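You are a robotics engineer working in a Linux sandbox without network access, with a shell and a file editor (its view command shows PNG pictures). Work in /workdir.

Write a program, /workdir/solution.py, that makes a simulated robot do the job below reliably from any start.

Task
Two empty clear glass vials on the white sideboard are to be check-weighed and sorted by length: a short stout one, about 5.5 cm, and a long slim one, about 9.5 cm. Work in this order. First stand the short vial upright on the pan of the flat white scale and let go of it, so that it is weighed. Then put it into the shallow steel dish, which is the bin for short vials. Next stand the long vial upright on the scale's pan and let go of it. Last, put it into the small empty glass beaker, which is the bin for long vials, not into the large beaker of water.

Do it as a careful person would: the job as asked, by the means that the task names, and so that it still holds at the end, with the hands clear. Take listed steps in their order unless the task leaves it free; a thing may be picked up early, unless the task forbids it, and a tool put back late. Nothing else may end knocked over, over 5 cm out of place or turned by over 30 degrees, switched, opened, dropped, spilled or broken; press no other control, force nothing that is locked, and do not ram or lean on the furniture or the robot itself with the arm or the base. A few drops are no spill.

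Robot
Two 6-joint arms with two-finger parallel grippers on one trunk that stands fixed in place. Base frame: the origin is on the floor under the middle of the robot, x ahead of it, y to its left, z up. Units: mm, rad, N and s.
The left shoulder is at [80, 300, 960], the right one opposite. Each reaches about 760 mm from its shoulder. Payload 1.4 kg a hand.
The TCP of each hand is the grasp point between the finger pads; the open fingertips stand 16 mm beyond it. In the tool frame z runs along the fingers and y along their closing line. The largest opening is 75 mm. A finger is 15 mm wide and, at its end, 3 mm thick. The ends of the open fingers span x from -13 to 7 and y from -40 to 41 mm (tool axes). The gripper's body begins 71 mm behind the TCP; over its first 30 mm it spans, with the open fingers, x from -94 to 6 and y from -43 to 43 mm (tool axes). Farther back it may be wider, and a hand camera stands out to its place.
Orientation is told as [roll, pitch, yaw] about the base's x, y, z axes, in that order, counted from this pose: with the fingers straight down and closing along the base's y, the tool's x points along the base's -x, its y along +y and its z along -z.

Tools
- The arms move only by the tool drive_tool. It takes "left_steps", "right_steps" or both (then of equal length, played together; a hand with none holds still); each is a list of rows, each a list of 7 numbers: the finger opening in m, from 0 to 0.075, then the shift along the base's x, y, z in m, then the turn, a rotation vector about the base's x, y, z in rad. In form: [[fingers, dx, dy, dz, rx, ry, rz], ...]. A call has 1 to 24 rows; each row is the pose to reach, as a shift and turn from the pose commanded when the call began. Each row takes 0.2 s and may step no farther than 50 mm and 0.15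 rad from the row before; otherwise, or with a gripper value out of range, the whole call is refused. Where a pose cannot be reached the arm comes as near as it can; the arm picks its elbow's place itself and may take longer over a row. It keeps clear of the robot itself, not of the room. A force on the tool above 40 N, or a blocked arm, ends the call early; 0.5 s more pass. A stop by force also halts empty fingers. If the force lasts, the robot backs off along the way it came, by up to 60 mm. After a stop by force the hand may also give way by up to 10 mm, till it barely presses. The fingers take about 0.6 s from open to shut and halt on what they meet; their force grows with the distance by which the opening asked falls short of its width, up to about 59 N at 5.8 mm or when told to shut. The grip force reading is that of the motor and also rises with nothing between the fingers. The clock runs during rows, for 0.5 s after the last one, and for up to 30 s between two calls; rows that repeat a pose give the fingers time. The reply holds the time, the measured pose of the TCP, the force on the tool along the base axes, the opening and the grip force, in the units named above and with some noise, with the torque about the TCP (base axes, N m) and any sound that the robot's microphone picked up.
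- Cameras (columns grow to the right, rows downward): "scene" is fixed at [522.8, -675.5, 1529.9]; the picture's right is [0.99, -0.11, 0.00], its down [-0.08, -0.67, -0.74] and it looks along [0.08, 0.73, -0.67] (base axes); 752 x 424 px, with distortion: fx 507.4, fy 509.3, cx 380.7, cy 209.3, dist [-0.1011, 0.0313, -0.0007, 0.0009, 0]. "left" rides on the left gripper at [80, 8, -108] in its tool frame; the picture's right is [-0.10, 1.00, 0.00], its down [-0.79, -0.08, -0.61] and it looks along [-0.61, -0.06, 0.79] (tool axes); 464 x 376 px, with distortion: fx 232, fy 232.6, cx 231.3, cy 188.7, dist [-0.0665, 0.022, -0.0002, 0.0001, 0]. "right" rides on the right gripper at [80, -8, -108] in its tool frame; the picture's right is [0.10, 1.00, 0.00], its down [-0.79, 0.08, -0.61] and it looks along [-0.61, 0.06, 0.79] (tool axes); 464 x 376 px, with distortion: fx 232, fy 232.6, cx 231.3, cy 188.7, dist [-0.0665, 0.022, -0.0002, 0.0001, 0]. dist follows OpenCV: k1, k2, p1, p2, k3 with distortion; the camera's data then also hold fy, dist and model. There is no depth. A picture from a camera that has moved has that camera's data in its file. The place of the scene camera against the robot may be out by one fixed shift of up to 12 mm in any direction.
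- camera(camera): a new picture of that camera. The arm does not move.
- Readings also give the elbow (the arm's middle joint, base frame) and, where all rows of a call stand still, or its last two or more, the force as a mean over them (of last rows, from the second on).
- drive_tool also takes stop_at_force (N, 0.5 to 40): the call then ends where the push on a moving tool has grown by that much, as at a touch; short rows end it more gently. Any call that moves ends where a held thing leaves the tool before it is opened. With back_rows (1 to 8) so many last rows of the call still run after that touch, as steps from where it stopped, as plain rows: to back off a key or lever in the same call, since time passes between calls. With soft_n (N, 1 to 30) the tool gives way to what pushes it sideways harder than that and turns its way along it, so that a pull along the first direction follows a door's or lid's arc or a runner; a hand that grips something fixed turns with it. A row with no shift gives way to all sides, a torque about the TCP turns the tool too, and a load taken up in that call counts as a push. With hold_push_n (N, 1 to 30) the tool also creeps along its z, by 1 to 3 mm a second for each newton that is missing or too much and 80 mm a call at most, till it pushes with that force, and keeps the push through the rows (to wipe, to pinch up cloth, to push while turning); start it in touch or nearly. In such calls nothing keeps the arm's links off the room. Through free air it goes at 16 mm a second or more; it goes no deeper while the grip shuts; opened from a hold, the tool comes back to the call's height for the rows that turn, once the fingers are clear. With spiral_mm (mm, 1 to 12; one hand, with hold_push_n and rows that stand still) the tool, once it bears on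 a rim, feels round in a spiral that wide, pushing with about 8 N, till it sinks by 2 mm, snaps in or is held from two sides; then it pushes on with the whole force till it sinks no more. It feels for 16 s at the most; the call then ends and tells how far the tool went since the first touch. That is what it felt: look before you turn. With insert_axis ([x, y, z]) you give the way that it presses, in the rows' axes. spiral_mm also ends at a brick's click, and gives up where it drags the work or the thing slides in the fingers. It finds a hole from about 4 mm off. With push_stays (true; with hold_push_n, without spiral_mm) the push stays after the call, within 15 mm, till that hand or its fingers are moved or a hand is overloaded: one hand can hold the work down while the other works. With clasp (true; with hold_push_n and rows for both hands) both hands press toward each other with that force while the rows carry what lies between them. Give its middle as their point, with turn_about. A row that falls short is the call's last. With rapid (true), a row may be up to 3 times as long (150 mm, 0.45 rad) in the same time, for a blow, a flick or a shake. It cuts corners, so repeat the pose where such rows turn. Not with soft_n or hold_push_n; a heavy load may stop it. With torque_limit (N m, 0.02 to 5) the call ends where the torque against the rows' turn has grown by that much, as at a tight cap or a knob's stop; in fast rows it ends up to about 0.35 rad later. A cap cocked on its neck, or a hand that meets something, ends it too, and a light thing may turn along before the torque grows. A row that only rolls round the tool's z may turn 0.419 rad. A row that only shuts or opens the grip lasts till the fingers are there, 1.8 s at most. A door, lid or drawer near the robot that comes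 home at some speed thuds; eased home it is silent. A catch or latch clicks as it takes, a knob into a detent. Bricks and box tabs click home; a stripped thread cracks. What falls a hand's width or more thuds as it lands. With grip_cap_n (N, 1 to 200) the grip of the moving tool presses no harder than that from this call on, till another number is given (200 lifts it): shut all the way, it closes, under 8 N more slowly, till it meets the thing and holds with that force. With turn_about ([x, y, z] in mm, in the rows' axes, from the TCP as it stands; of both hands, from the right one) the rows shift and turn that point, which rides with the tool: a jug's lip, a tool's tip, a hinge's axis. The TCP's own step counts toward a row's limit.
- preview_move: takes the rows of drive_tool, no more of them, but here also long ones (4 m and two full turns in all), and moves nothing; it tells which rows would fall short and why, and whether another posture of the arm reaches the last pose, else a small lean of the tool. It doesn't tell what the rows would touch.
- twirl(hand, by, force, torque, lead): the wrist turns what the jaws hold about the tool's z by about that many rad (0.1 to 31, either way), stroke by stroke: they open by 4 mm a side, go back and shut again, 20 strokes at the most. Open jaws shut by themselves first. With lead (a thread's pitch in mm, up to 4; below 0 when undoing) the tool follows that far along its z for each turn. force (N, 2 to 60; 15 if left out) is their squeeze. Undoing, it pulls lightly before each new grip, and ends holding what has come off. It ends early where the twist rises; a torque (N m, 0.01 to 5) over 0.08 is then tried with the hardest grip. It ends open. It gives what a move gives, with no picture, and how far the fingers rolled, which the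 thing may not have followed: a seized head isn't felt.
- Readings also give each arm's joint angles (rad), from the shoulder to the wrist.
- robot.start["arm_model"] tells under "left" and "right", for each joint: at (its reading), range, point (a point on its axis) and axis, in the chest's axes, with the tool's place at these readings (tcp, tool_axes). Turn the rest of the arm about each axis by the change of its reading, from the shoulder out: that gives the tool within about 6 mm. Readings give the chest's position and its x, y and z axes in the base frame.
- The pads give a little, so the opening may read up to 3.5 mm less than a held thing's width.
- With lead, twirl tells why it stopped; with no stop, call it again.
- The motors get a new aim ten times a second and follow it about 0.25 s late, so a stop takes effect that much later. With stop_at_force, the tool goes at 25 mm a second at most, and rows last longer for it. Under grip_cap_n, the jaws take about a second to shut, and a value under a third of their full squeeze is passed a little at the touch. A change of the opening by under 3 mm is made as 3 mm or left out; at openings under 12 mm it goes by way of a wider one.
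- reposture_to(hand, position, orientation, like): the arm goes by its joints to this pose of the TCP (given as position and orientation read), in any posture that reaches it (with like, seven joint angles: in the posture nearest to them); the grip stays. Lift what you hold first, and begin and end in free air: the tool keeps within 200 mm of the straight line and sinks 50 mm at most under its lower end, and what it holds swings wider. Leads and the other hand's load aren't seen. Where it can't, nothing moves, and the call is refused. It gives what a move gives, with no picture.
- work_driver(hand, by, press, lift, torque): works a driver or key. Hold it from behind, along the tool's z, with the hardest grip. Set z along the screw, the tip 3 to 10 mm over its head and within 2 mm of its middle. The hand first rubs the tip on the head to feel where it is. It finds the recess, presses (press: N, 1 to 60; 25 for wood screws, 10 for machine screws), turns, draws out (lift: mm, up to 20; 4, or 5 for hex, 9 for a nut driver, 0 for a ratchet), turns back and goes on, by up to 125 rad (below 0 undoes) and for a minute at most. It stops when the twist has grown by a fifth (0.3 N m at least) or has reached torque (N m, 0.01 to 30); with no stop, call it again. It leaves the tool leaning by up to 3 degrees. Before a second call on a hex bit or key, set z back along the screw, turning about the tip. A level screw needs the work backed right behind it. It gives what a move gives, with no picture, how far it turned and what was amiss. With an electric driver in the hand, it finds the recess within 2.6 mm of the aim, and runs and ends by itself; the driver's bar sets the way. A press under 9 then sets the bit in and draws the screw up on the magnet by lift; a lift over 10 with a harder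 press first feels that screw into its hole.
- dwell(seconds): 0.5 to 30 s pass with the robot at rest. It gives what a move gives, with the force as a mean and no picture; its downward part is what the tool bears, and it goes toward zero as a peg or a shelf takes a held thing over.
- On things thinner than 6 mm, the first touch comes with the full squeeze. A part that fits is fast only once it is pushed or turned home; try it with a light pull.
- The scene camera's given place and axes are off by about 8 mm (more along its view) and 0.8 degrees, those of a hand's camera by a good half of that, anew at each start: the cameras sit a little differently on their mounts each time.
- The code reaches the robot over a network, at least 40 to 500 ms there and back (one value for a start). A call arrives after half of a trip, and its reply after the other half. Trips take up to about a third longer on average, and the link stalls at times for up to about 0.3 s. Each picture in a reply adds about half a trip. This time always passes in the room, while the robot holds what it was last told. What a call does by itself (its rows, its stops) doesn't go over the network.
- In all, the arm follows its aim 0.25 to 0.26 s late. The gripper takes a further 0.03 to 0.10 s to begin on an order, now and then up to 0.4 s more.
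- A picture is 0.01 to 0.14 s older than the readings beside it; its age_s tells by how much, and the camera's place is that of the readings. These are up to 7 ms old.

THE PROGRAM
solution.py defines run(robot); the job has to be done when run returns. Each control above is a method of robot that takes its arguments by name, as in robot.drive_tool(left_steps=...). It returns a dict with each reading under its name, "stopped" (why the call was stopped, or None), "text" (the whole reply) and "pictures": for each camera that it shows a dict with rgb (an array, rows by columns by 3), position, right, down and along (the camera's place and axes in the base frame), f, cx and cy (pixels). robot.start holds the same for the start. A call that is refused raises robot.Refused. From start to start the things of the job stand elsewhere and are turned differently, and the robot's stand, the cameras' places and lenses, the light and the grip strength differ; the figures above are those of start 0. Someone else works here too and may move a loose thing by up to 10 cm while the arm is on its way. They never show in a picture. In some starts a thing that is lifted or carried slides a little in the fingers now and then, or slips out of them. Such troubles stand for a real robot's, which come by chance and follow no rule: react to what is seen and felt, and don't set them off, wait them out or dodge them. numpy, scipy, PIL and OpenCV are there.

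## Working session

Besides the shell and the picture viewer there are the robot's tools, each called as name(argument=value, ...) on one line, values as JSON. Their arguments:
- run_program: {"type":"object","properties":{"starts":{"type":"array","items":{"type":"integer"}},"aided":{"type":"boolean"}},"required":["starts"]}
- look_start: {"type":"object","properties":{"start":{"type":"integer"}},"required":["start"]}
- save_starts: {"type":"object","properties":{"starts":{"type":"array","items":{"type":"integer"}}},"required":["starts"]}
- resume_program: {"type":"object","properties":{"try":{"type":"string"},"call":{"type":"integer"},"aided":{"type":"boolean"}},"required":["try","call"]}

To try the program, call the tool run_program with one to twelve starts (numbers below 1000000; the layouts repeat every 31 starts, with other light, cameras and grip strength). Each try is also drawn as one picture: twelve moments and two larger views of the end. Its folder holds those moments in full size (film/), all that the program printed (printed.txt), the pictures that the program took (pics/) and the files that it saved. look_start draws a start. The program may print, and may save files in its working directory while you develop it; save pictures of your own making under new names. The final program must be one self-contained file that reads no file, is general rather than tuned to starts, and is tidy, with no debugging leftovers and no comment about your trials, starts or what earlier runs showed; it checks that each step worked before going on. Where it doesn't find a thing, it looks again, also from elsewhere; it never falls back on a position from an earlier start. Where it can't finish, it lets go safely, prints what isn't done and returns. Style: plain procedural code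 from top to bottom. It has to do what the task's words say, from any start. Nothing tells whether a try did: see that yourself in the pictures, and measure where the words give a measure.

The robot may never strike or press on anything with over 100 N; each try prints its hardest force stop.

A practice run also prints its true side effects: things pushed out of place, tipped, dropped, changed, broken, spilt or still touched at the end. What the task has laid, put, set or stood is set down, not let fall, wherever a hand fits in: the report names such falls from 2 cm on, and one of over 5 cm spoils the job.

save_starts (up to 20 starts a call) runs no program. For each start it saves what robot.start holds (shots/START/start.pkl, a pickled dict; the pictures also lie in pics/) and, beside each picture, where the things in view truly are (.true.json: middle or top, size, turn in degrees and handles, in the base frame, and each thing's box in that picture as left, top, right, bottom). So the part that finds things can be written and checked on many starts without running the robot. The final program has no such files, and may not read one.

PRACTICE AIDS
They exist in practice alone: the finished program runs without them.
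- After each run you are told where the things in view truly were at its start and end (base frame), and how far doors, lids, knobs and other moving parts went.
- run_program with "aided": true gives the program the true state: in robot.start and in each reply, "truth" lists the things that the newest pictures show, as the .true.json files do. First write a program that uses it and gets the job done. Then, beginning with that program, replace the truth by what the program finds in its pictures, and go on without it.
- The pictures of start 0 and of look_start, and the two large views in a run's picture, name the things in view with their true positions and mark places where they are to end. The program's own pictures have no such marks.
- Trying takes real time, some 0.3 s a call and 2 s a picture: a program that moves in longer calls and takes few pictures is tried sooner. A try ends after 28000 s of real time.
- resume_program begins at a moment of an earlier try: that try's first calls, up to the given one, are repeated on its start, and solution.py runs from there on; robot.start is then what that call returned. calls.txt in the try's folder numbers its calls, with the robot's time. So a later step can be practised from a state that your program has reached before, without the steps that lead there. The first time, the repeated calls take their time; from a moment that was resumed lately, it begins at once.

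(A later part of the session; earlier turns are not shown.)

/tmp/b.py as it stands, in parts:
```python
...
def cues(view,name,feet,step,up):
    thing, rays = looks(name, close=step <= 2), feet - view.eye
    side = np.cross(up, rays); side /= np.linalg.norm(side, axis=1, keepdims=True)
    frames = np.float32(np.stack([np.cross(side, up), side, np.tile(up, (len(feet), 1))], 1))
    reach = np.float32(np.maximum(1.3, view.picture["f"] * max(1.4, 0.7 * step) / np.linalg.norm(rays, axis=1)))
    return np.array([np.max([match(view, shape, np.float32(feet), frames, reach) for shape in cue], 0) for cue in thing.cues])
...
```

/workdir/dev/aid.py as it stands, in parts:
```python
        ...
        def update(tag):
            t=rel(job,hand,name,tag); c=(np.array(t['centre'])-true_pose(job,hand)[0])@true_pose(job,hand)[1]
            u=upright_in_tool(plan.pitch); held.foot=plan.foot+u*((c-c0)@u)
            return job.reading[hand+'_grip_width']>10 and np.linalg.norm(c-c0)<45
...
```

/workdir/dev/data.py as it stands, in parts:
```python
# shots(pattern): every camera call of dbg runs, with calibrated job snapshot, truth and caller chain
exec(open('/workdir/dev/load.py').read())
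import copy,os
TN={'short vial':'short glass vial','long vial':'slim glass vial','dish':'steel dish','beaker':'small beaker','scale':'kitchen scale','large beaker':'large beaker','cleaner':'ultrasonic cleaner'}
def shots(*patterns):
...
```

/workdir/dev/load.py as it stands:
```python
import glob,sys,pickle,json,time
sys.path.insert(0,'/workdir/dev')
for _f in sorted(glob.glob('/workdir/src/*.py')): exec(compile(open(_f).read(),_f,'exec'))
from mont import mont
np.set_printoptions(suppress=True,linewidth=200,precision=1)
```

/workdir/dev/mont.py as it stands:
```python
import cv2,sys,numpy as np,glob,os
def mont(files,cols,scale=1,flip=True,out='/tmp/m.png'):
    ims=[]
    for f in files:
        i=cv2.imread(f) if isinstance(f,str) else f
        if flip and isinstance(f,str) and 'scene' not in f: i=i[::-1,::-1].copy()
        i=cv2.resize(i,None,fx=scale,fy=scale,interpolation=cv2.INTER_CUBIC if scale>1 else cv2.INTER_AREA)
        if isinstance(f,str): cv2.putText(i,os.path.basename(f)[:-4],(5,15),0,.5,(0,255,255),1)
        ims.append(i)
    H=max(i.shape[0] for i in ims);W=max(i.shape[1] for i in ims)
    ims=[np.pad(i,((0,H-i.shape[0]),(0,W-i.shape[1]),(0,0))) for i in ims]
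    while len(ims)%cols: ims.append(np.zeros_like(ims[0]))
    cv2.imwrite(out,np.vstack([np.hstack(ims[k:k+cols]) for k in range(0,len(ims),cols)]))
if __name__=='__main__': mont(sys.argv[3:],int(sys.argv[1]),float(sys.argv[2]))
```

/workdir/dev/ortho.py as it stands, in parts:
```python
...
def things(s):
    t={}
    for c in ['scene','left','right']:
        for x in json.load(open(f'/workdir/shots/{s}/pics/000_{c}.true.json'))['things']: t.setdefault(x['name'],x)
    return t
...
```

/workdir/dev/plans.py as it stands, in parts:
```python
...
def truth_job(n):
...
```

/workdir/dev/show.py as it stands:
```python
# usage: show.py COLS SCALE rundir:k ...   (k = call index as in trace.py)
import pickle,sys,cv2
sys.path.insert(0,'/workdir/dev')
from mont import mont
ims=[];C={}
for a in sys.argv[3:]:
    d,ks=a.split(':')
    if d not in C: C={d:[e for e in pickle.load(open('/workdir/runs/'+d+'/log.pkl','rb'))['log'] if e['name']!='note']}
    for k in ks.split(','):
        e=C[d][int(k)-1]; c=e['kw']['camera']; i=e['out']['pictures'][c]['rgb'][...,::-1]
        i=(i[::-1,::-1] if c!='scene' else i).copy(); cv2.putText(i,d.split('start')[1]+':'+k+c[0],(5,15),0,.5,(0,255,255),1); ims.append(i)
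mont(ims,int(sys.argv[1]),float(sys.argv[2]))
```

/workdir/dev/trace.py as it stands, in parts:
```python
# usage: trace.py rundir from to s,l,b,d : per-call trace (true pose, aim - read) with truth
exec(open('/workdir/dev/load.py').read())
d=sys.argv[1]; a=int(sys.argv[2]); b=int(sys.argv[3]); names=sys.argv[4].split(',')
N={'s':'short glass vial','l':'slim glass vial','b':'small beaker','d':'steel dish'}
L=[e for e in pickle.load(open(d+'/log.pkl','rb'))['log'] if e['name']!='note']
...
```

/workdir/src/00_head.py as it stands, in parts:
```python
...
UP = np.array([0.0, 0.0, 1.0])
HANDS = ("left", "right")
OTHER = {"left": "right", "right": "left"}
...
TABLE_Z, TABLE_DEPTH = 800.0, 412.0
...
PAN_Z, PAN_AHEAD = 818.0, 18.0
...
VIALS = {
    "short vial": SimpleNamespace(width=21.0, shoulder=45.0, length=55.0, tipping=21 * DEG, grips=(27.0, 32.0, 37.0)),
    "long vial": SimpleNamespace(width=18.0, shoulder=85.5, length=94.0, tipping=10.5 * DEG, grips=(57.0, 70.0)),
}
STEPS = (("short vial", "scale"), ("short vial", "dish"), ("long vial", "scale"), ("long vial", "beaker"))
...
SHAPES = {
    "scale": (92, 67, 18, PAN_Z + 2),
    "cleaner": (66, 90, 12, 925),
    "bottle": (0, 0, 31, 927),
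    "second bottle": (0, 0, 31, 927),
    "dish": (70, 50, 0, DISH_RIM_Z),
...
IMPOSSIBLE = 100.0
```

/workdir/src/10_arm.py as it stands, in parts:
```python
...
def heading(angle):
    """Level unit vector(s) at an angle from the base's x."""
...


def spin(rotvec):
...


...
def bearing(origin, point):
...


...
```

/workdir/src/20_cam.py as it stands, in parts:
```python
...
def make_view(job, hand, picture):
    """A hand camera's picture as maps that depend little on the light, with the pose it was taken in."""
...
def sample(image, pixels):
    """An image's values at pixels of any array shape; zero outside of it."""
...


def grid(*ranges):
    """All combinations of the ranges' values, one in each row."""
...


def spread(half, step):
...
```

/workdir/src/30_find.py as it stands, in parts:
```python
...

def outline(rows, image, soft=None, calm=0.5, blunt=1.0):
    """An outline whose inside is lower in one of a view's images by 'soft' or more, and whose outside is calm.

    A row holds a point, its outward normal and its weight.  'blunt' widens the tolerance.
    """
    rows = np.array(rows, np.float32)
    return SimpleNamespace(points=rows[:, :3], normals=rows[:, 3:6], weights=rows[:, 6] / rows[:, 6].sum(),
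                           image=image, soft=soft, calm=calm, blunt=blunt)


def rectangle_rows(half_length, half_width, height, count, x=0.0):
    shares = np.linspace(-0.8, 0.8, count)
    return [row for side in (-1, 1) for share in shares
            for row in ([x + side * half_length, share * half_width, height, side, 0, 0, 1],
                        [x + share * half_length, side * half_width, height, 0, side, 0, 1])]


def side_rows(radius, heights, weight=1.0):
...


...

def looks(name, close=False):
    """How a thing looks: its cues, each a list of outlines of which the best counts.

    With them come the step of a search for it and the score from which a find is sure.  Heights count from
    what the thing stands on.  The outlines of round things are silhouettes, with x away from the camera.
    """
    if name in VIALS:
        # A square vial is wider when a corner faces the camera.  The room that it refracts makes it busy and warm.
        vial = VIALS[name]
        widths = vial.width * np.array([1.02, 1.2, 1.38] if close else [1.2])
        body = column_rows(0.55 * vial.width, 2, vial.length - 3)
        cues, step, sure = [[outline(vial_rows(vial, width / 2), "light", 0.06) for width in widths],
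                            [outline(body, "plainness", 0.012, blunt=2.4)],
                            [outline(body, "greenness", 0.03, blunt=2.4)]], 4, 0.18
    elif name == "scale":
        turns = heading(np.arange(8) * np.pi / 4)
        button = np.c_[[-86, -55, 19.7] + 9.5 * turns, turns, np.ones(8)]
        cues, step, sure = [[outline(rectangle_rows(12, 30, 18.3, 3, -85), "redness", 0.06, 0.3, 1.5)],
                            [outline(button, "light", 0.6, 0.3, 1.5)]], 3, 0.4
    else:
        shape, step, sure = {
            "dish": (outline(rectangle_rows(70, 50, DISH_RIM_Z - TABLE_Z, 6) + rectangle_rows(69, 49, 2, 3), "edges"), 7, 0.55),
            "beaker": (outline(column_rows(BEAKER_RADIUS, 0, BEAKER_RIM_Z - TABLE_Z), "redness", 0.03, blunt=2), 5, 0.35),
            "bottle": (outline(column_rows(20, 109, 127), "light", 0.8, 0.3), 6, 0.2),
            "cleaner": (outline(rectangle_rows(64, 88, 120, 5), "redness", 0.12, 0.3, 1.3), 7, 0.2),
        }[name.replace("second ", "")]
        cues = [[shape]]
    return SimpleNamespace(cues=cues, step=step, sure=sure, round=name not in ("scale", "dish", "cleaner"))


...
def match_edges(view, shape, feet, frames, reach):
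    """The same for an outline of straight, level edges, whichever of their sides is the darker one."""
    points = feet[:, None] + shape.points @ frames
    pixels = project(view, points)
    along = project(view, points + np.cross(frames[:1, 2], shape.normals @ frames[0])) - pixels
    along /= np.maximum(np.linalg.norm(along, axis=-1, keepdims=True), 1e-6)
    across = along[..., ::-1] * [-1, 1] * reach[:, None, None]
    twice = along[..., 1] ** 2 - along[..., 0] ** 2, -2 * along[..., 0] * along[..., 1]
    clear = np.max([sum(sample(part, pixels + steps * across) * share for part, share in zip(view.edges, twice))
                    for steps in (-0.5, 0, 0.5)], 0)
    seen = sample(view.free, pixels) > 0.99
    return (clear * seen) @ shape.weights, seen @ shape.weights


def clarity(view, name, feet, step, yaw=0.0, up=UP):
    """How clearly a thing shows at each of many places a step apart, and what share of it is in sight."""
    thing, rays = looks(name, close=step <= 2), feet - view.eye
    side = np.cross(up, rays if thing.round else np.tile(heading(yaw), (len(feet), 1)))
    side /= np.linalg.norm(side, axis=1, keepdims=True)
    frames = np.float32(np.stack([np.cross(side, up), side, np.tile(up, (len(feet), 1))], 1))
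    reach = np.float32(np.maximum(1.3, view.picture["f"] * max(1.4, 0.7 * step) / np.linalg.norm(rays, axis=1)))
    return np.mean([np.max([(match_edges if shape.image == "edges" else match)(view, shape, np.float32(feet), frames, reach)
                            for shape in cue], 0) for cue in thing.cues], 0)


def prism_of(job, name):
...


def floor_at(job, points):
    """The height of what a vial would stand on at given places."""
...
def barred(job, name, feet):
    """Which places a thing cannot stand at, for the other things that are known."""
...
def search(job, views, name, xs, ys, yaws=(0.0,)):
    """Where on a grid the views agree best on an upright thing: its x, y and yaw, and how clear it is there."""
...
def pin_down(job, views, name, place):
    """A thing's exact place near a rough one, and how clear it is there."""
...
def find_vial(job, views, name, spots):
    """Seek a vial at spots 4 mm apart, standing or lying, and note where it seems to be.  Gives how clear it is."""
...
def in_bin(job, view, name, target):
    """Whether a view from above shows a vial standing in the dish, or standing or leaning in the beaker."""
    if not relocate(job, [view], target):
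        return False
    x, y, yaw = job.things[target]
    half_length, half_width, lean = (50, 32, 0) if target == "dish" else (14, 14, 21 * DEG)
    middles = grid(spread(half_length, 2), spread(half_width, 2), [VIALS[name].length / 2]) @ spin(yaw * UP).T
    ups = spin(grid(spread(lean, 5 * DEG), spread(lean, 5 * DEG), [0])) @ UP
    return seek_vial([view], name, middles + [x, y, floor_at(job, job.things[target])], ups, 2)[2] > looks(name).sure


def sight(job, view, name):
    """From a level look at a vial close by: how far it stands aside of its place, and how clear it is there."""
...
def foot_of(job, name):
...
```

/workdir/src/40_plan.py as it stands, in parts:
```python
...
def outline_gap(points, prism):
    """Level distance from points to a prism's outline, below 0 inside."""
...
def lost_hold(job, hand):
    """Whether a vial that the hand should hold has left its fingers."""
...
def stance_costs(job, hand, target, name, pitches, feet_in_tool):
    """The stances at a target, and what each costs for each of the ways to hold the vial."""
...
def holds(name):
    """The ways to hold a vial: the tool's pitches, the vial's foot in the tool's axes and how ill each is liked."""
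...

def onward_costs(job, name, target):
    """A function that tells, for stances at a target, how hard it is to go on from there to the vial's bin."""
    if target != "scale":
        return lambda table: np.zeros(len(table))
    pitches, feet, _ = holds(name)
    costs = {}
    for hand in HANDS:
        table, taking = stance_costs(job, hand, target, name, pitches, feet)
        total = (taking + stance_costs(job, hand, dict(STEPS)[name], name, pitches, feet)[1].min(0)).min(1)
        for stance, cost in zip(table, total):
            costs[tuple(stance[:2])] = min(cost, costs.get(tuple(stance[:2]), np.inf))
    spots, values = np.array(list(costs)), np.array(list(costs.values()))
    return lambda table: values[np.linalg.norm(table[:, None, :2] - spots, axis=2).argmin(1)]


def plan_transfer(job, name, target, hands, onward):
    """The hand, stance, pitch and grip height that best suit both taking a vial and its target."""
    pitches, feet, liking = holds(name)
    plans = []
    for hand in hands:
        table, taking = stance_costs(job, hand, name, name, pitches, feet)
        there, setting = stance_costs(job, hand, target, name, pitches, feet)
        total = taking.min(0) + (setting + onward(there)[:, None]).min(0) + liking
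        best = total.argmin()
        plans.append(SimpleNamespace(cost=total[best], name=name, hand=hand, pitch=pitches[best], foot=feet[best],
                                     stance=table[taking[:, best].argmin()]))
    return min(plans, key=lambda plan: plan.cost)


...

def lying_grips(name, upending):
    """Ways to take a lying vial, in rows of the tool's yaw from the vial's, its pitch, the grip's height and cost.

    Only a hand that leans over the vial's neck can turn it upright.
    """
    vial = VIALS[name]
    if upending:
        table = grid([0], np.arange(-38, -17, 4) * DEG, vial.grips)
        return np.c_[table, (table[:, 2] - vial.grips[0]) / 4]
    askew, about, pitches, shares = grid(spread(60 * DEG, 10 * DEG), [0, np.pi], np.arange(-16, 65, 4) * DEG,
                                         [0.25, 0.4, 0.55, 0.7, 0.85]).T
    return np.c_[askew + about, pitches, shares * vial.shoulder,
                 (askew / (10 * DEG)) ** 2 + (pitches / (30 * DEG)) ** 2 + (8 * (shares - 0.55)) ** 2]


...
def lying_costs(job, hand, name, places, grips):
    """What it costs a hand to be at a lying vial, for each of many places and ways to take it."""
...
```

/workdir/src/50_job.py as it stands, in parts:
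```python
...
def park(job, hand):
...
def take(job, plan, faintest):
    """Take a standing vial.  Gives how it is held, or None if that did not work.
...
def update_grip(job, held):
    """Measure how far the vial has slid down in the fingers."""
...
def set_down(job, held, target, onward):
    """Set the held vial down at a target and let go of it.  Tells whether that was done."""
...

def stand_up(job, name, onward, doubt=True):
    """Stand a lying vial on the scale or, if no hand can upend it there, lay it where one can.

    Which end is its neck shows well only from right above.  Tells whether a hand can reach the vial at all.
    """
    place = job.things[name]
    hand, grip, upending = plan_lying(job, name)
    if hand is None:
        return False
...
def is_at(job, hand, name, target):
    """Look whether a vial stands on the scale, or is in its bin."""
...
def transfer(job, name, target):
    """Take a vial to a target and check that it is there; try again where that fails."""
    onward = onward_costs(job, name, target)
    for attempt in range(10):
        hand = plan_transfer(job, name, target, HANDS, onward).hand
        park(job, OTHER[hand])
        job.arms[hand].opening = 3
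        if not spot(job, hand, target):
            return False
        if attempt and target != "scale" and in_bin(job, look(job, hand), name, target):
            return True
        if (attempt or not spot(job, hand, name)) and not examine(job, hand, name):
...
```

```bash
cd /workdir && cat > dev/collect.py <<'E'
# collect spot / survey / bin views into /tmp/{spots,surveys,bins}.pkl
exec(open('/workdir/dev/data.py').read())
spots=[];surv={};bins=[]
for s in shots('011*','012*','016*','018*','019*','02*'):
    shot=(s.job,s.hand,s.picture); tag='%s:%d'%(s.run,s.k)
    if 'take_stock' in s.fns:
        surv.setdefault(s.run,dict(tag=s.run,shots=[],T=s.T))['shots'].append(shot); continue
    if 'look_down_on' in s.fns and ('spot' in s.fns or 'is_at' in s.fns) and 'examine' not in s.fns:
        n=[x for x in s.notes if x['fn']=='relocate'][0]['args'][-1]
        if n in VIALS: spots.append(dict(tag=tag,shot=shot,name=n,true=np.array(s.T[TN[n]]['centre'],float),tilt=s.T[TN[n]]['tilt']))
        elif n!='scale':
            v={'dish':'short vial','beaker':'long vial'}[n]; d=np.linalg.norm(s.true(v)[:2]-s.true(n)[:2])
            bins.append(dict(tag=tag,shot=shot,name=v,bin=n,inside=d<(70 if n=='dish' else 24)))
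for n,x in (('spots',spots),('surveys',list(surv.values())),('bins',bins)): pickle.dump(x,open('/tmp/%s.pkl'%n,'wb')); print(n,len(x))
E
python3 dev/collect.py
cat > dev/evalfind.py <<'E'
# usage: evalfind.py SRC sight,spot,survey,exam,bin : true / false score summaries
import sys
exec(open('/workdir/dev/load.py').read().replace('/workdir/src/',sys.argv[1]+'/'))
TN={'short vial':'short glass vial','long vial':'slim glass vial'}
what=sys.argv[2].split(','); ld=lambda n:pickle.load(open('/tmp/%s.pkl'%n,'rb'))
def rep(label,rows):
    tags=[r[0] for r in rows]; T,F,D=np.array([r[1:] for r in rows],float).T; f=lambda x:' '.join('%.2f'%y for y in x)
    print(label,len(rows),'true',f(np.nanpercentile(T,[0,2,10,50])),'| false',f(np.nanpercentile(F,[50,90,98,100])),'| margin',f(np.sort(T-F)[:4]),'| err',f(np.nanpercentile(D,[50,90,100])),'| worst',tags[np.nanargmin(T)],tags[np.nanargmax(F)],'%.0fs'%(time.time()-t0),flush=True)
def scores(views,name,feet,step):
    sc=np.array([clarity(v,name,feet,step) for v in views]); return sc[:,0].sum(0)/(.7*sc[:,1].sum(0)+.3*len(views))
if 'sight' in what:
    rows=[];t0=time.time()
    for s in ld('sights'):
        f=foot_of(s['job'],s['name'])
        if s['tilt']>5 or s['run']=='009_8' or np.linalg.norm((f-s['true'])[:2])>16: continue
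        v=make_view(s['job'],s['hand'],s['picture']); F=spin(bearing(v.eye,f)*UP); a,sc=sight(s['job'],v,s['name'])
        sh=grid([0],np.r_[-70:-26:1.5,26:70:1.5],spread(6,3)); rows.append(('%s:%d'%(s['run'],s['k']),sc,scores([v],s['name'],f+sh@F.T,1).max(),abs(((f+a-s['true'])@F)[1])))
    rep('sight',rows)
if 'spot' in what:
    rows=[];t0=time.time()
    for s in ld('spots'):
        if s['tilt']>5: continue
        job,name=s['shot'][0],s['name']; v=make_view(*s['shot']); p,sc=pin_down(job,[v],name,s['true']*[1,1,0])
        feet=job.things[name]*[1,1,0]+grid(spread(124,4),spread(124,4),[0]); feet=feet[~barred(job,name,feet)]; feet[:,2]=floor_at(job,feet)
        d=(feet-s['true'])@spin(bearing(v.eye,s['true'])*UP); feet=feet[(abs(d[:,1])>22)|(abs(d[:,0])>90)]
        rows.append((s['tag'],sc,scores([v],name,feet,4).max(),np.linalg.norm((p-s['true'])[:2])))
    rep('spot',rows)
if 'survey' in what:
    rows=[];t0=time.time()
    for s in ld('surveys'):
        views=[make_view(*x) for x in s['shots'][:6]]; job=s['shots'][0][0]
        for name in ('long vial','short vial'):
            keep=dict(job.things); job.things={k:v for k,v in keep.items() if k not in VIALS}; true=np.array(s['T'][TN[name]]['centre'],float)
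            if name=='short vial': job.things['long vial']=keep['long vial']
            p,sc=search(job,views,name,true[0]+spread(16,4),true[1]+spread(16,4))
            job.things['short vial' if name=='long vial' else 'dish0']=true*[1,1,0]; SHAPES['dish0']=(0,0,25,900); 
            if name=='long vial': job.things['dish0']=true*[1,1,0]; del job.things['short vial']
            fl=search(job,views,name,job.front+np.arange(0,TABLE_DEPTH-15,4),spread(700,4))[1]; job.things=keep
            rows.append((s['tag']+name[0],sc,fl,np.linalg.norm((p-true)[:2])))
    rep('survey',rows)
if 'bin' in what:
    for b in ('dish','beaker'):
        rows=[];t0=time.time(); keep=seek_vial; got=[]
        def seek_vial(*a): r=keep(*a); got.append(r[2]); return r
        for s in ld('bins'):
            if s['bin']!=b: continue
            got.clear(); in_bin(s['shot'][0],make_view(*s['shot']),s['name'],b); sc=got[-1] if got else np.nan
            rows.append((s['tag'],sc if s['inside'] else np.nan,np.nan if s['inside'] else sc,0))
        seek_vial=keep; rep(b,rows)
if 'exam' in what:
    t0=time.time(); bad=[];up=[];ly=[]
    for e in ld('exams'):
        job,name=e['job'],e['name']; last=job.things[name]*[1,1,0]
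        if np.linalg.norm((last-e['true'])[:2])>120 or e['true'][2]<790 or 130<e['tilt']: continue
        sc=find_vial(job,[make_view(*s) for s in e['shots']],name,last+grid(spread(120,4),spread(120,4),[0])); d=np.linalg.norm((job.things[name]-e['true'])[:2])
        if bool(job.lying)!=(e['tilt']>45) or d>13 or sc<looks(name).sure: bad.append('%s:%d%s%s %.2f@%.0f'%(e['run'],e['k'],'L' if e['tilt']>45 else 'U','l' if job.lying else 'u',sc,d))
        else: (ly if job.lying else up).append(sc)
    print('exam up',np.sort(up)[:3].round(2).tolist(),'lying',np.sort(ly)[:4].round(2).tolist(),len(up),len(ly),'bad',bad,'%.0fs'%(time.time()-t0))
E
cp -r src /tmp/srcA
python3 - <<'E'
p='/workdir/src/30_find.py'; s=open(p).read()
s=s.replace('''    return SimpleNamespace(points=rows[:, :3], normals=rows[:, 3:6], weights=rows[:, 6] / rows[:, 6].sum(),
                           image=image, soft=soft, calm=calm, blunt=blunt)''','''    return SimpleNamespace(points=rows[:, :3], normals=rows[:, 3:6], weights=rows[:, 6] / rows[:, 6].clip(0).sum(),
                           image=image, soft=soft, calm=calm, blunt=blunt)''')
s=s.replace('''def looks(name''','''def streak_rows(vial):
    """Lines along a vial's axis count for it within the glass, and against it beside and above the glass."""
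    heights = np.linspace(10, vial.shoulder - 5, 5)
    return (side_rows(0.2 * vial.width, heights) + side_rows(0.52 * vial.width, heights)
            + side_rows(1.15 * vial.width, heights, -1.4) + side_rows(0.4 * vial.width, vial.length + np.array([7, 11]), -1.5))


def looks(name''')
s=s.replace('''                            [outline(body, "greenness", 0.03, blunt=2.4)]], 4, 0.18''','''                            [outline(body, "greenness", 0.03, blunt=2.4)],
                            [outline(streak_rows(vial), "edges", blunt=0)]], 4, 0.18''')
s=s.replace('''    """The same for an outline of straight, level edges, whichever of their sides is the darker one."""''','''    """The same for straight edges, whichever of their sides is the darker one."""''')
s=s.replace('''np.cross(frames[:1, 2], shape.normals @ frames[0])) - pixels''','''np.cross(frames[:1, 2], shape.normals @ frames[0]) if shape.blunt else points + frames[:1, 2]) - pixels''')
s=s.replace('''                    for steps in (-0.5, 0, 0.5)], 0)
    seen = sample(view.free, pixels) > 0.99
    return (clear * seen) @ shape.weights, seen @ shape.weights''','''                    for steps in {-0.5 * shape.blunt, 0, 0.5 * shape.blunt}], 0)
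    seen = sample(view.free, pixels) > 0.99
    return (clear * seen) @ shape.weights, seen @ shape.weights.clip(0)''')
open(p,'w').write(s)
E
(python3 dev/evalfind.py /tmp/srcA sight,spot,bin,survey > /tmp/a.txt 2>&1 &) ; timeout 570 python3 dev/evalfind.py /workdir/src sight,spot,bin,survey; echo OLD; cat /tmp/a.txt
```

```text
spots 142
surveys 34
bins 153
sight 473 true 0.16 0.22 0.28 0.37 | false 0.07 0.13 0.20 0.36 | margin -0.05 -0.03 0.08 0.09 | err 1.60 4.06 7.80 | worst 009_12:47 016_49:84 13s
spot 142 true 0.23 0.31 0.35 0.43 | false 0.14 0.22 0.25 0.49 | margin -0.17 0.01 0.11 0.13 | err 3.35 6.18 14.77 | worst 016_0:77 012_44:51 8s
survey 68 true 0.30 0.32 0.37 0.44 | false 0.26 0.31 0.32 0.33 | margin 0.05 0.06 0.06 0.08 | err 4.00 4.00 8.94 | worst 012_40l 018_57s 274s
dish 79 true 0.26 0.29 0.32 0.39 | false 0.09 0.12 0.14 0.14 | margin nan nan nan nan | err 0.00 0.00 0.00 | worst 011_5:73 012_48:50 16s
beaker 74 true 0.10 0.14 0.28 0.39 | false 0.05 0.09 0.12 0.14 | margin nan nan nan nan | err 0.00 0.00 0.00 | worst 012_50:131 011_8:102 28s
OLD
sight 473 true 0.12 0.16 0.25 0.33 | false 0.07 0.13 0.21 0.30 | margin 0.01 0.02 0.03 0.04 | err 1.55 4.07 12.83 | worst 018_57:77 016_49:84 12s
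spot 142 true 0.24 0.28 0.33 0.42 | false 0.12 0.18 0.22 0.32 | margin -0.02 0.05 0.14 0.15 | err 3.35 6.17 13.83 | worst 016_0:77 012_44:51 5s
survey 68 true 0.28 0.29 0.37 0.46 | false 0.20 0.25 0.27 0.27 | margin 0.09 0.12 0.12 0.12 | err 4.00 4.00 8.94 | worst 012_40l 011_12s 208s
dish 79 true 0.21 0.23 0.25 0.32 | false 0.09 0.12 0.14 0.16 | margin nan nan nan nan | err 0.00 0.00 0.00 | worst 011_5:73 012_49:48 22s
beaker 74 true 0.07 0.08 0.33 0.41 | false 0.01 0.03 0.05 0.05 | margin nan nan nan nan | err 0.00 0.00 0.00 | worst 012_49:115 012_42:115 29s
```

```bash
cd /workdir && python3 dev/show.py 4 0.8 012_start50:131 012_start49:115 012_start42:115 016_start49:84; python3 dev/rep.py 2 runs/016_start49 | sed -n '/^   5[5-9] /,/^   8[4-6] /p' | grep -v "relocate\|spot" | cut -c1-200 | head -24
```

```text
   57 in_bin short vial dish -> False  
   61 find_vial short vial -> 0.27  err [-0.7 -0.6] tilt 0 upright
   61 examine left short vial -> True  err [-0.7 -0.6] tilt 0 upright
   61 plan_transfer short vial dish -> {cost=251.25 hand=left pitch=1.15 foot=[33.8 -0.  15. ] stance=[ 644.3 -160.6  818.     0.    -0.7   75.     0. ]}  
   61 plan_transfer short vial dish -> {cost=251.25 hand=left pitch=1.15 foot=[33.8 -0.  15. ] stance=[ 644.3 -160.6  818.     0.    -0.7   75.     0. ]}  
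   64 in_bin short vial dish -> False  
   68 find_vial short vial -> 0.29  err [-0.7 -0.6] tilt 0 upright
   68 examine left short vial -> True  err [-0.7 -0.6] tilt 0 upright
   68 plan_transfer short vial dish -> {cost=251.25 hand=left pitch=1.15 foot=[33.8 -0.  15. ] stance=[ 644.3 -160.6  818.     0.    -0.7   75.     0. ]}  
   68 plan_transfer short vial dish -> {cost=251.25 hand=left pitch=1.15 foot=[33.8 -0.  15. ] stance=[ 644.3 -160.6  818.     0.    -0.7   75.     0. ]}  
   71 in_bin short vial dish -> False  
   75 find_vial short vial -> 0.28  err [ 0.8 -2.1] tilt 0 upright
   75 examine left short vial -> True  err [ 0.8 -2.1] tilt 0 upright
   75 plan_transfer short vial dish -> {cost=475.39 hand=left pitch=1.15 foot=[33.8 -0.  15. ] stance=[ 645.8 -162.1  818.     0.    -0.7   75.     0. ]}  
   75 plan_transfer short vial dish -> {cost=475.39 hand=left pitch=1.15 foot=[33.8 -0.  15. ] stance=[ 645.8 -162.1  818.     0.    -0.7   75.     0. ]}  
   78 in_bin short vial dish -> False  
   82 find_vial short vial -> 0.24  err [-2.2  1.4] tilt 0 upright
   82 examine left short vial -> True  err [-2.2  1.4] tilt 0 upright
   82 plan_transfer short vial dish -> {cost=42.21 hand=left pitch=1.15 foot=[33.8 -0.  15. ] stance=[ 642.8 -158.6  818.     0.    -0.7   75.     0. ]}  
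   84 sight short vial -> ([-0.5 -0.6  0. ] 0.31)  err [-2.2  1.4]
```

View /tmp/m.png

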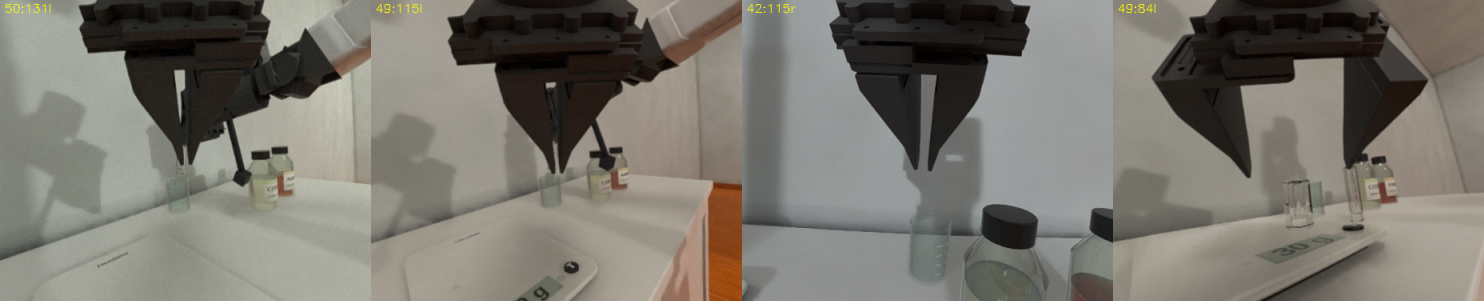

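```bash
cd /workdir && python3 - <<'E'
import re
p='/workdir/src/30_find.py'; s=open(p).read()
a=s.index('def outline('); b=s.index('def rectangle_rows')
s=s[:a]+'''def outline(rows, image, soft=None, calm=0.5, blunt=1.0, facing=UP):
    """An outline whose inside is lower in one of a view's images by 'soft' or more, and whose outside is calm.

    A row holds a point, its outward normal and its weight.  'blunt' widens the tolerance, and 'facing' is the
    normal of the outline's plane.
    """
    rows = np.array(rows, np.float32)
    return SimpleNamespace(points=rows[:, :3], normals=rows[:, 3:6], tangents=np.float32(np.cross(facing, rows[:, 3:6])),
                           weights=rows[:, 6] / rows[:, 6].clip(0).sum(), image=image, soft=soft, calm=calm, blunt=blunt)


'''+s[b:]
s=s.replace('''def looks(name, close=False):
    """How a thing looks: its cues, each a list of outlines of which the best counts.

    With them come the step of a search for it and the score from which a find is sure.  Heights count from
    what the thing stands on.  The outlines of round things are silhouettes, with x away from the camera.
    """''','''def looks(name, doubt=np.inf):
    """How a thing looks: its cues, each a list of outlines of which the best counts.

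    With them come the step of a search for it and the score from which a find is sure.  Heights count from
    what the thing stands on.  The outlines of round things are silhouettes, with x away from the camera.
    Finer cues are added where its place is in little doubt.
    """''')
s=s.replace('''[1.02, 1.2, 1.38] if close else [1.2]''','''[1.02, 1.2, 1.38] if doubt <= 2 else [1.2]''')
s=s.replace('''                            [outline(body, "greenness", 0.03, blunt=2.4)],
                            [outline(streak_rows(vial), "edges", blunt=0)]], 4, 0.18
''','''                            [outline(body, "greenness", 0.03, blunt=2.4)]], 4, 0.18
        if doubt <= 1:
            cues.append([outline(streak_rows(vial), "edges", blunt=0, facing=heading(0.0))])
''')
s=s.replace('''np.cross(frames[:1, 2], shape.normals @ frames[0]) if shape.blunt else points + frames[:1, 2]) - pixels''','''shape.tangents @ frames[0]) - pixels''')
s=s.replace('looks(name, close=step <= 2)','looks(name, step)')
s=s.replace('''floor_at(job, job.things[target])], ups, 2)[2]''','''floor_at(job, job.things[target])], ups, 1)[2]''')
open(p,'w').write(s)

p='/workdir/src/40_plan.py'; s=open(p).read()
a=s.index('def onward_costs'); b=s.index('def lying_grips')
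s=s[:a]+'''def weigh_pan(job, name):
    """Note for spots on the pan how hard it is to take a vial from there to its bin."""
    pitches, feet, _ = holds(name)
    job.onward = {}
    for hand in HANDS:
        table, taking = stance_costs(job, hand, "scale", name, pitches, feet)
        total = (taking + stance_costs(job, hand, dict(STEPS)[name], name, pitches, feet)[1].min(0)).min(1)
        for stance, cost in zip(table, total):
            job.onward[tuple(stance[:2])] = min(cost, job.onward.get(tuple(stance[:2]), np.inf))


def onward_costs(job, target, table):
    """For stances at a target, how hard it is to go on from there to the vial's bin."""
    spots, costs = np.array(list(job.onward)), np.array(list(job.onward.values()))
    return (target == "scale") * costs[np.linalg.norm(table[:, None, :2] - spots, axis=2).argmin(1)]


def plan_transfer(job, name, target, hands):
    """The hand, stance, pitch and grip height that best suit both taking a vial and its target."""
    pitches, feet, liking = holds(name)
    plans = []
    for hand in hands:
        table, taking = stance_costs(job, hand, name, name, pitches, feet)
        there, setting = stance_costs(job, hand, target, name, pitches, feet)
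        total = taking.min(0) + (setting + onward_costs(job, target, there)[:, None]).min(0) + liking
        best = total.argmin()
        plans.append(SimpleNamespace(cost=total[best], name=name, target=target, hand=hand, pitch=pitches[best],
                                     foot=feet[best], stance=table[taking[:, best].argmin()]))
    return min(plans, key=lambda plan: plan.cost)


def plan_setting(job, held, target):
    """The best stance at a target for a vial as it sits in the fingers, and its cost."""
    table, costs = stance_costs(job, held.hand, target, held.name, np.array([held.pitch]), held.foot[None])
    best = (costs[:, 0] + np.minimum(onward_costs(job, target, table), 30)).argmin()
    return table[best], costs[best, 0]


'''+s[b:]
s=s.replace('def weigh_pan','def rate_pan')
open(p,'w').write(s)

p='/workdir/src/50_job.py'; s=open(p).read()
s=s.replace('''    onward = onward_costs(job, name, target)
''','''    rate_pan(job, name)
''')
s=s.replace(', onward, doubt',', doubt').replace(', onward)',')')
s=s.replace('''        plan = plan_transfer(job, name, target, [hand])
        held = take(job, plan, 0.08 if attempt else 0.16) if plan.cost < IMPOSSIBLE else None
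        if not held:
            continue
        if not lost_hold(job, hand):
            update_grip(job, held)
            if set_down(job, held, target):
                if is_at(job, hand, name, target):
                    return True
                continue
''','''        plan = plan_transfer(job, name, target, [hand])
        if plan.cost > IMPOSSIBLE:
            plan = plan_transfer(job, name, "scale", HANDS)
            hand = plan.hand
            park(job, OTHER[hand])
        held = take(job, plan, 0.08 if attempt else 0.16) if plan.cost < IMPOSSIBLE else None
        if not held:
            continue
        if not lost_hold(job, hand):
            update_grip(job, held)
            if set_down(job, held, plan.target):
                if plan.target == target and is_at(job, hand, name, target):
                    return True
                continue
''')
open(p,'w').write(s)
E
grep -n "onward" src/*.py dev/plans.py dev/topple.py | cut -c1-150; python3 dev/evalfind.py /workdir/src sight,bin; python3 dev/trace.py runs/018_start63 70 79 s | cut -c1-170;  python3 dev/trace.py runs/018_start63 93 96 s | cut -c1-170; python3 dev/trace.py runs/018_start63 180 186 s | cut -c1-170
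```

```text
src/40_plan.py:231:    job.onward = {}
src/40_plan.py:236:            job.onward[tuple(stance[:2])] = min(cost, job.onward.get(tuple(stance[:2]), np.inf))
src/40_plan.py:239:def onward_costs(job, target, table):
src/40_plan.py:241:    spots, costs = np.array(list(job.onward)), np.array(list(job.onward.values()))
src/40_plan.py:252:        total = taking.min(0) + (setting + onward_costs(job, target, there)[:, None]).min(0) + liking
src/40_plan.py:262:    best = (costs[:, 0] + np.minimum(onward_costs(job, target, table), 30)).argmin()
dev/plans.py:22:        onward=onward_costs(job,name,target); plan=plan_transfer(job,name,target,HANDS,onward)
dev/plans.py:24:        st,c=plan_setting(job,plan,target,onward)
dev/topple.py:3:def hover(job, held, target, onward):
dev/topple.py:5:    if (held.name, target) in _done or (held.name, target) not in _WHICH: return _hover(job, held, target, onward)
dev/topple.py:7:    stance, _ = plan_setting(job, held, target, onward)
sight 473 true 0.16 0.22 0.28 0.37 | false 0.07 0.13 0.20 0.36 | margin -0.05 -0.03 0.08 0.09 | err 1.60 4.06 7.80 | worst 009_12:47 016_49:84 14s
dish 79 true 0.26 0.29 0.32 0.39 | false 0.09 0.12 0.14 0.14 | margin nan nan nan nan | err 0.00 0.00 0.00 | worst 011_5:73 012_48:50 17s
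beaker 74 true 0.10 0.14 0.28 0.39 | false 0.05 0.09 0.12 0.14 | margin nan nan nan nan | err 0.00 0.00 0.00 | worst 012_50:131 011_8:102 30s
70 travel/move l n17 t155 [670.2 102.3 874.1] lag [ 0.6  0.7 -6.4] pit48 yaw-45 w66.4 s[666, 96, 811] f800 t90 
71 stand_up/move l n5 t157 [670.9 102.7 848.8] lag [ -1.4   0.7 -10.5] pit48 yaw-45 w66.4 s[666, 96, 811] f800 t90 
72 feel_down/move l n6 t159 [678.9  99.7 835.6] lag [ -9.7   3.6 -25.4] pit50 yaw-45 w66.4 s[666, 96, 811] f800 t90 
73 feel_down/nudge l n3 t160 [680.4  98.2 834.9] lag [-11.2   5.1 -27.7] pit51 yaw-45 w66.4 s[666, 96, 811] f800 t90 
74 feel_down/nudge l n3 t162 [681.2  97.5 835. ] lag [-12.1   5.8 -30.8] pit51 yaw-46 w66.4 s[666, 96, 811] f800 t90 
75 feel_down/nudge l n3 t163 [682.5  97.2 834.9] lag [-13.4   6.1 -33.7] pit52 yaw-46 w66.4 s[666, 96, 811] f800 t90 
76 feel_down/nudge l n3 t165 [683.4  96.6 834.9] lag [-14.3   6.8 -36.7] pit52 yaw-46 w66.4 s[666, 96, 811] f800 t90 
77 close_on/set_fingers l n3 t169 [682.   97.1 826. ] lag [-13.1   6.3 -27.7] pit51 yaw-46 w0.0 s[668, 102, 811] f800 t90 
78 back_off/set_fingers l n2 t170 [683.5  97.4 825.9] lag [-14.6   6.  -27.7] pit52 yaw-45 w30.0 s[659, 94, 810] f800 t90 
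79 back_off/move l n17 t174 [644.9 135.7 868.8] lag [1.2 1.  8.5] pit52 yaw-45 w40.0 s[655, 94, 811] f800 t90 
93 feel_down/nudge l n3 t201 [662.6 102.3 818.7] lag [ -4.6   0.9 -20. ] pit49 yaw21 w65.6 s[655, 94, 811] f800 t90 
94 close_on/set_fingers l n3 t204 [663.5 102.2 814.6] lag [ -5.6   1.1 -15.9] pit49 yaw21 w20.0 s[643, 94, 811] f800 t90 
95 camera {'camera': 'left'}
96 close_on/move l n6 t206 [663.3 102.6 840. ] lag [ 3.3 -0.6 15.6] pit49 yaw21 w20.0 s[642, 94, 835] f824 t90 
180 camera {'camera': 'left'}
181 take/move l n4 t403 [680.1   4.8 850.3] lag [-0.3 -1.8 -7.2] pit58 yaw-36 w75.0 s[685, 4, 845] f818 t0 
182 close_on/set_fingers l n3 t407 [679.9   4.1 849.5] lag [-0.1 -1.1 -6.5] pit58 yaw-35 w20.6 s[685, 5, 846] f818 t0 
183 camera {'camera': 'left'}
184 close_on/move l n6 t409 [679.2   4.6 873.9] lag [ 2.6 -2.3 17.7] pit57 yaw-35 w20.8 s[683, 6, 854] f826 t5 
185 camera {'camera': 'left'}
186 travel/move l n24 t416 [653.6 240.5 877.5] lag [ 0.7  0.6 -4.4] pit57 yaw-6 w20.8 s[658, 240, 860] f831 t5 
```

```bash
cd /workdir; sed -i 's/, onward)/)/' dev/topple.py; sed -i 's/onward=onward_costs(job,name,target); plan=plan_transfer(job,name,target,HANDS,onward)/rate_pan(job,name); plan=plan_transfer(job,name,target,HANDS)/; s/plan_setting(job,plan,target,onward)/plan_setting(job,plan,target)/' dev/plans.py; cat dev/plans.py dev/topple.py; for r in 009_start9 011_start30 012_start48 016_start9 016_start48 018_start63; do python3 - $r <<'E'
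import pickle,sys,numpy as np
L=[e for e in pickle.load(open('/workdir/runs/'+sys.argv[1]+'/log.pkl','rb'))['log'] if e['name']!='note']; t0=None; p0=None
for k,e in enumerate(L):
    fns=[s.split(':')[0] for s in e['stack']]
    if 'close_on' in fns or (fns[-3:-1]==['take','set_fingers']): t0=e['out'].get('time_s',t0); h=[x for x in('left','right') if x+'_steps' in e['kw']]; p0=e['out'][h[0]+'_position'] if h else p0
    if 'held thing left' in (e['out'].get('stopped') or ''):
        h=[x for x in('left','right') if x+'_steps' in e['kw']][0]
        T={}
        for x in L[:k+12]: T.update({t['name']:t for t in x['out'].get('truth') or []})
        print(sys.argv[1],k+1,fns[-5:-1],'t',t0,e['out']['time_s'],'from',p0,'at',e['out'][h+'_position'],'w',e['out'][h+'_grip_width'],[(n[:5],T[n]['centre'],T[n]['tilt']) for n in T if 'vial' in n])
E
done
```

```text
# plan all four steps on the true layouts; print hand, pitch, grip, reach and gap at each end
exec(open('/workdir/dev/load.py').read())
def truth_job(n):
    T={}
    for c in ('left','right','scene'):
        d=json.load(open('/workdir/shots/%d/pics/000_%s.true.json'%(n,c))); T.update({t['name']:t for t in d['things']})
    st=pickle.load(open('/workdir/shots/%d/start.pkl'%n,'rb'))
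    job=SimpleNamespace(reading=st,arms={},things={})
    for h in HANDS: job.arms[h]=SimpleNamespace(hand=h,first_joints=read_joints(job,h),offsets=JOINT_SAG,mount=np.zeros(3),opening=75,held=None)
    s=np.array(T['kitchen scale']['centre'][:2]); job.front=s[0]-160
    job.things={'scale':np.r_[s,0],'cleaner':np.r_[s+[20,470],0],'bottle':np.r_[s+[50,-320],0],'second bottle':np.r_[s+[50,-420],0]}
    for k,t in (('dish','steel dish'),('beaker','small beaker'),('short vial','short glass vial'),('long vial','slim glass vial')):
        job.things[k]=np.r_[T[t]['centre'][:2],T[t]['yaw']*DEG*(k=='dish')]
    return job
def info(job,hand,name,stance,pitch,foot,skip):
    p,R=stance_pose(stance,pitch,foot)
    return 'r%3d g%2d'%(solve(job,hand,p,R)[1],clearance(p,R,hand_spheres(hand,stance[5]),prisms(job,skip)))
if __name__=='__main__':
  for n in [int(a) for a in sys.argv[1:]] or range(31):
    job=truth_job(n); line='%2d'%n
    for name,target in STEPS:
        rate_pan(job,name); plan=plan_transfer(job,name,target,HANDS)
        a=info(job,plan.hand,name,plan.stance,plan.pitch,plan.foot,[name]); del job.things[name]
        st,c=plan_setting(job,plan,target)
        line+=' |%s p%d h%d %s>%s'%(plan.hand[0],round(plan.pitch/DEG),np.linalg.norm(plan.foot).round(),a,info(job,plan.hand,name,st,plan.pitch,plan.foot,[name,'beaker']))
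        if target=='beaker': line+=' lean%d drop%d'%(st[3]/DEG,st[2]-803)
        if plan.cost>IMPOSSIBLE: line+=' IMPOSSIBLE'
        job.things[name]=np.r_[st[:2],0]
    print(line)
# practice only: make the first try of some transfers lose the vial, to exercise the rescue
_hover, _done = hover, set()
def hover(job, held, target):
    rng = np.random.default_rng(int(abs(job.front * 1e6)) % 99991 + len(_done))
    if (held.name, target) in _done or (held.name, target) not in _WHICH: return _hover(job, held, target)
    _done.add((held.name, target)); hand = held.hand
    stance, _ = plan_setting(job, held, target)
    goal, gaxes = stance_pose(stance, held.pitch, held.foot); goal = goal + way_out(stance, target)
    p, axes = true_pose(job, hand); share = rng.uniform(0.0, 0.55)
    q = p + share * (goal - p); q[2] = p[2] + 22
    a = rng.uniform(0, 2 * np.pi)
    for sign in (1, -1):
        turned = spin(sign * 32 * DEG * heading(a)) @ axes
        if clearance(q, turned, hand_spheres(hand, 60), prisms(job)) > 8 and solve(job, hand, q, turned)[1] > 3: break
    else: turned = spin(-32 * DEG * -axes[:, 1] * -1) @ axes
    travel(job, hand, (q, turned), 20)
    set_fingers(job, hand, 70); set_fingers(job, hand, 70)
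    p, axes = true_pose(job, hand); move(job, hand, [(p + 30 * UP, axes)], 15); set_fingers(job, hand, 0, 3)
    return None
_WHICH = set(STEPS)
_EXTRA = []
_run0 = run
def run(robot):
    # practice only: one vial, toppled on its way to the scale, twice
    global transfer
    real = transfer; name = list(VIALS)[int(robot.start["left_position"][0] * 10 + robot.start["right_position"][1] * 10) % 2]
    def transfer(job, n, target):
        if (n, target) != (name, "scale"): return True
        ok = real(job, n, target); _done.clear(); _done.add(1)
        return ok and real(job, n, target)
    _run0(robot)
009_start9 64 ['set_down', 'hover', 'travel', 'move'] t 93.7 98.0 from [637.7, -67.5, 864.5] at [605.2, 16.3, 897.9] w 0.0 [('short', [594.0, -7.0, 829.0], 90), ('slim ', [585.0, -313.0, 847.0], 0)]
011_start30 58 ['transfer', 'take', 'move'] t 113.9 115.9 from [628.0, -96.5, 846.3] at [626.6, -96.6, 872.2] w 9.6 [('short', [621.0, -102.0, 845.0], 0), ('slim ', [535.0, -229.0, 847.0], 0)]
012_start48 60 ['transfer', 'take', 'move'] t 138.1 141.5 from [674.1, -59.3, 874.2] at [673.8, -59.1, 899.1] w 9.1 [('short', [682.0, -65.0, 845.0], 0), ('slim ', [610.0, -253.0, 847.0], 0)]
018_start63 60 ['set_down', 'hover', 'travel', 'move'] t 128.0 131.3 from [656.8, -26.3, 875.4] at [659.2, 68.5, 884.9] w 0.0 [('short', [666.0, 96.0, 811.0], 90), ('slim ', [578.0, -251.0, 847.0], 0)]
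018_start63 214 ['set_down', 'hover', 'travel', 'move'] t 466.9 470.9 from [584.9, -253.0, 875.2] at [641.2, -124.6, 915.5] w 0.0 [('short', [663.0, 241.0, 831.0], 0), ('slim ', [599.0, -192.0, 809.0], 90)]
```

```bash
cd /workdir && cat > dev/cover.py <<'E'
# Monte-Carlo: share of lying places after a slip for which a grip is planned
import sys
argv=sys.argv; sys.argv=['x']; __name__='x'
exec(open('/workdir/dev/plans.py').read())
if len(argv)>1: exec(open(argv[1]).read())
rng=np.random.default_rng(0); stat={}; fails=[]
for n in range(31):
    job=truth_job(n); job.lying=set(); pan=job.things['scale']+[18,0,0]
    for name,target in STEPS:
        a=job.things[name][:2].copy(); b=(pan if target=='scale' else job.things[target])[:2]; v=VIALS[name]; del job.things[name]
        for _ in range(12):
            d=np.linalg.norm(b-a); p=a+(b-a)/d*min(rng.uniform(40,260),d)+rng.normal(0,28,2); yaw=rng.uniform(0,2*np.pi)
            pts=np.r_[p,0]+np.linspace(-.5,.5,5)[:,None]*v.length*heading(yaw); key=name[0]+'>'+target
            S=stat.setdefault(key,dict(ok=0,far=0,tight=0,off=0,edge=0))
            if p[0]<job.front: S['off']+=1; continue
            gaps={o:outline_gap(pts,prism_of(job,o)) for o in job.things}
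            if any(((abs(g)<v.width/2).any() and not(o=='scale' and g[1:4].max()<0)) or (g.min()<0 and o not in('scale','dish')) for o,g in gaps.items()): S['edge']+=1; continue
            job.things[name]=np.r_[p,yaw]; job.lying={name}; grips=lying_grips(name,False)
            c=min(lying_costs(job,h,name,job.things[name][None],grips).min() for h in HANDS)
            if c<IMPOSSIBLE: S['ok']+=1
            else:
                keep=job.things; job.things={name:keep[name]}; job.things['scale']=keep['scale']*(floor_at(SimpleNamespace(things=keep,lying=set(),),np.r_[p,0])==PAN_Z)
                c=min(lying_costs(job,h,name,job.things[name][None],grips).min() for h in HANDS); job.things=keep
                S['tight' if c<IMPOSSIBLE else 'far']+=1; fails.append((n,key,p,yaw,c<IMPOSSIBLE))
            del job.things[name]; job.lying=set()
        job.things[name]=np.r_[b,0]
for k,S in stat.items(): print(k,S)
pickle.dump(fails,open('/tmp/fails.pkl','wb'))
E
time python3 dev/cover.py
```

```text
s>scale {'ok': 291, 'far': 16, 'tight': 1, 'off': 1, 'edge': 63}
s>dish {'ok': 170, 'far': 10, 'tight': 3, 'off': 0, 'edge': 189}
l>scale {'ok': 302, 'far': 4, 'tight': 0, 'off': 0, 'edge': 66}
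l>beaker {'ok': 118, 'far': 31, 'tight': 8, 'off': 0, 'edge': 215}
real	0m41.447s
user	0m40.300s
sys	0m1.238s
```

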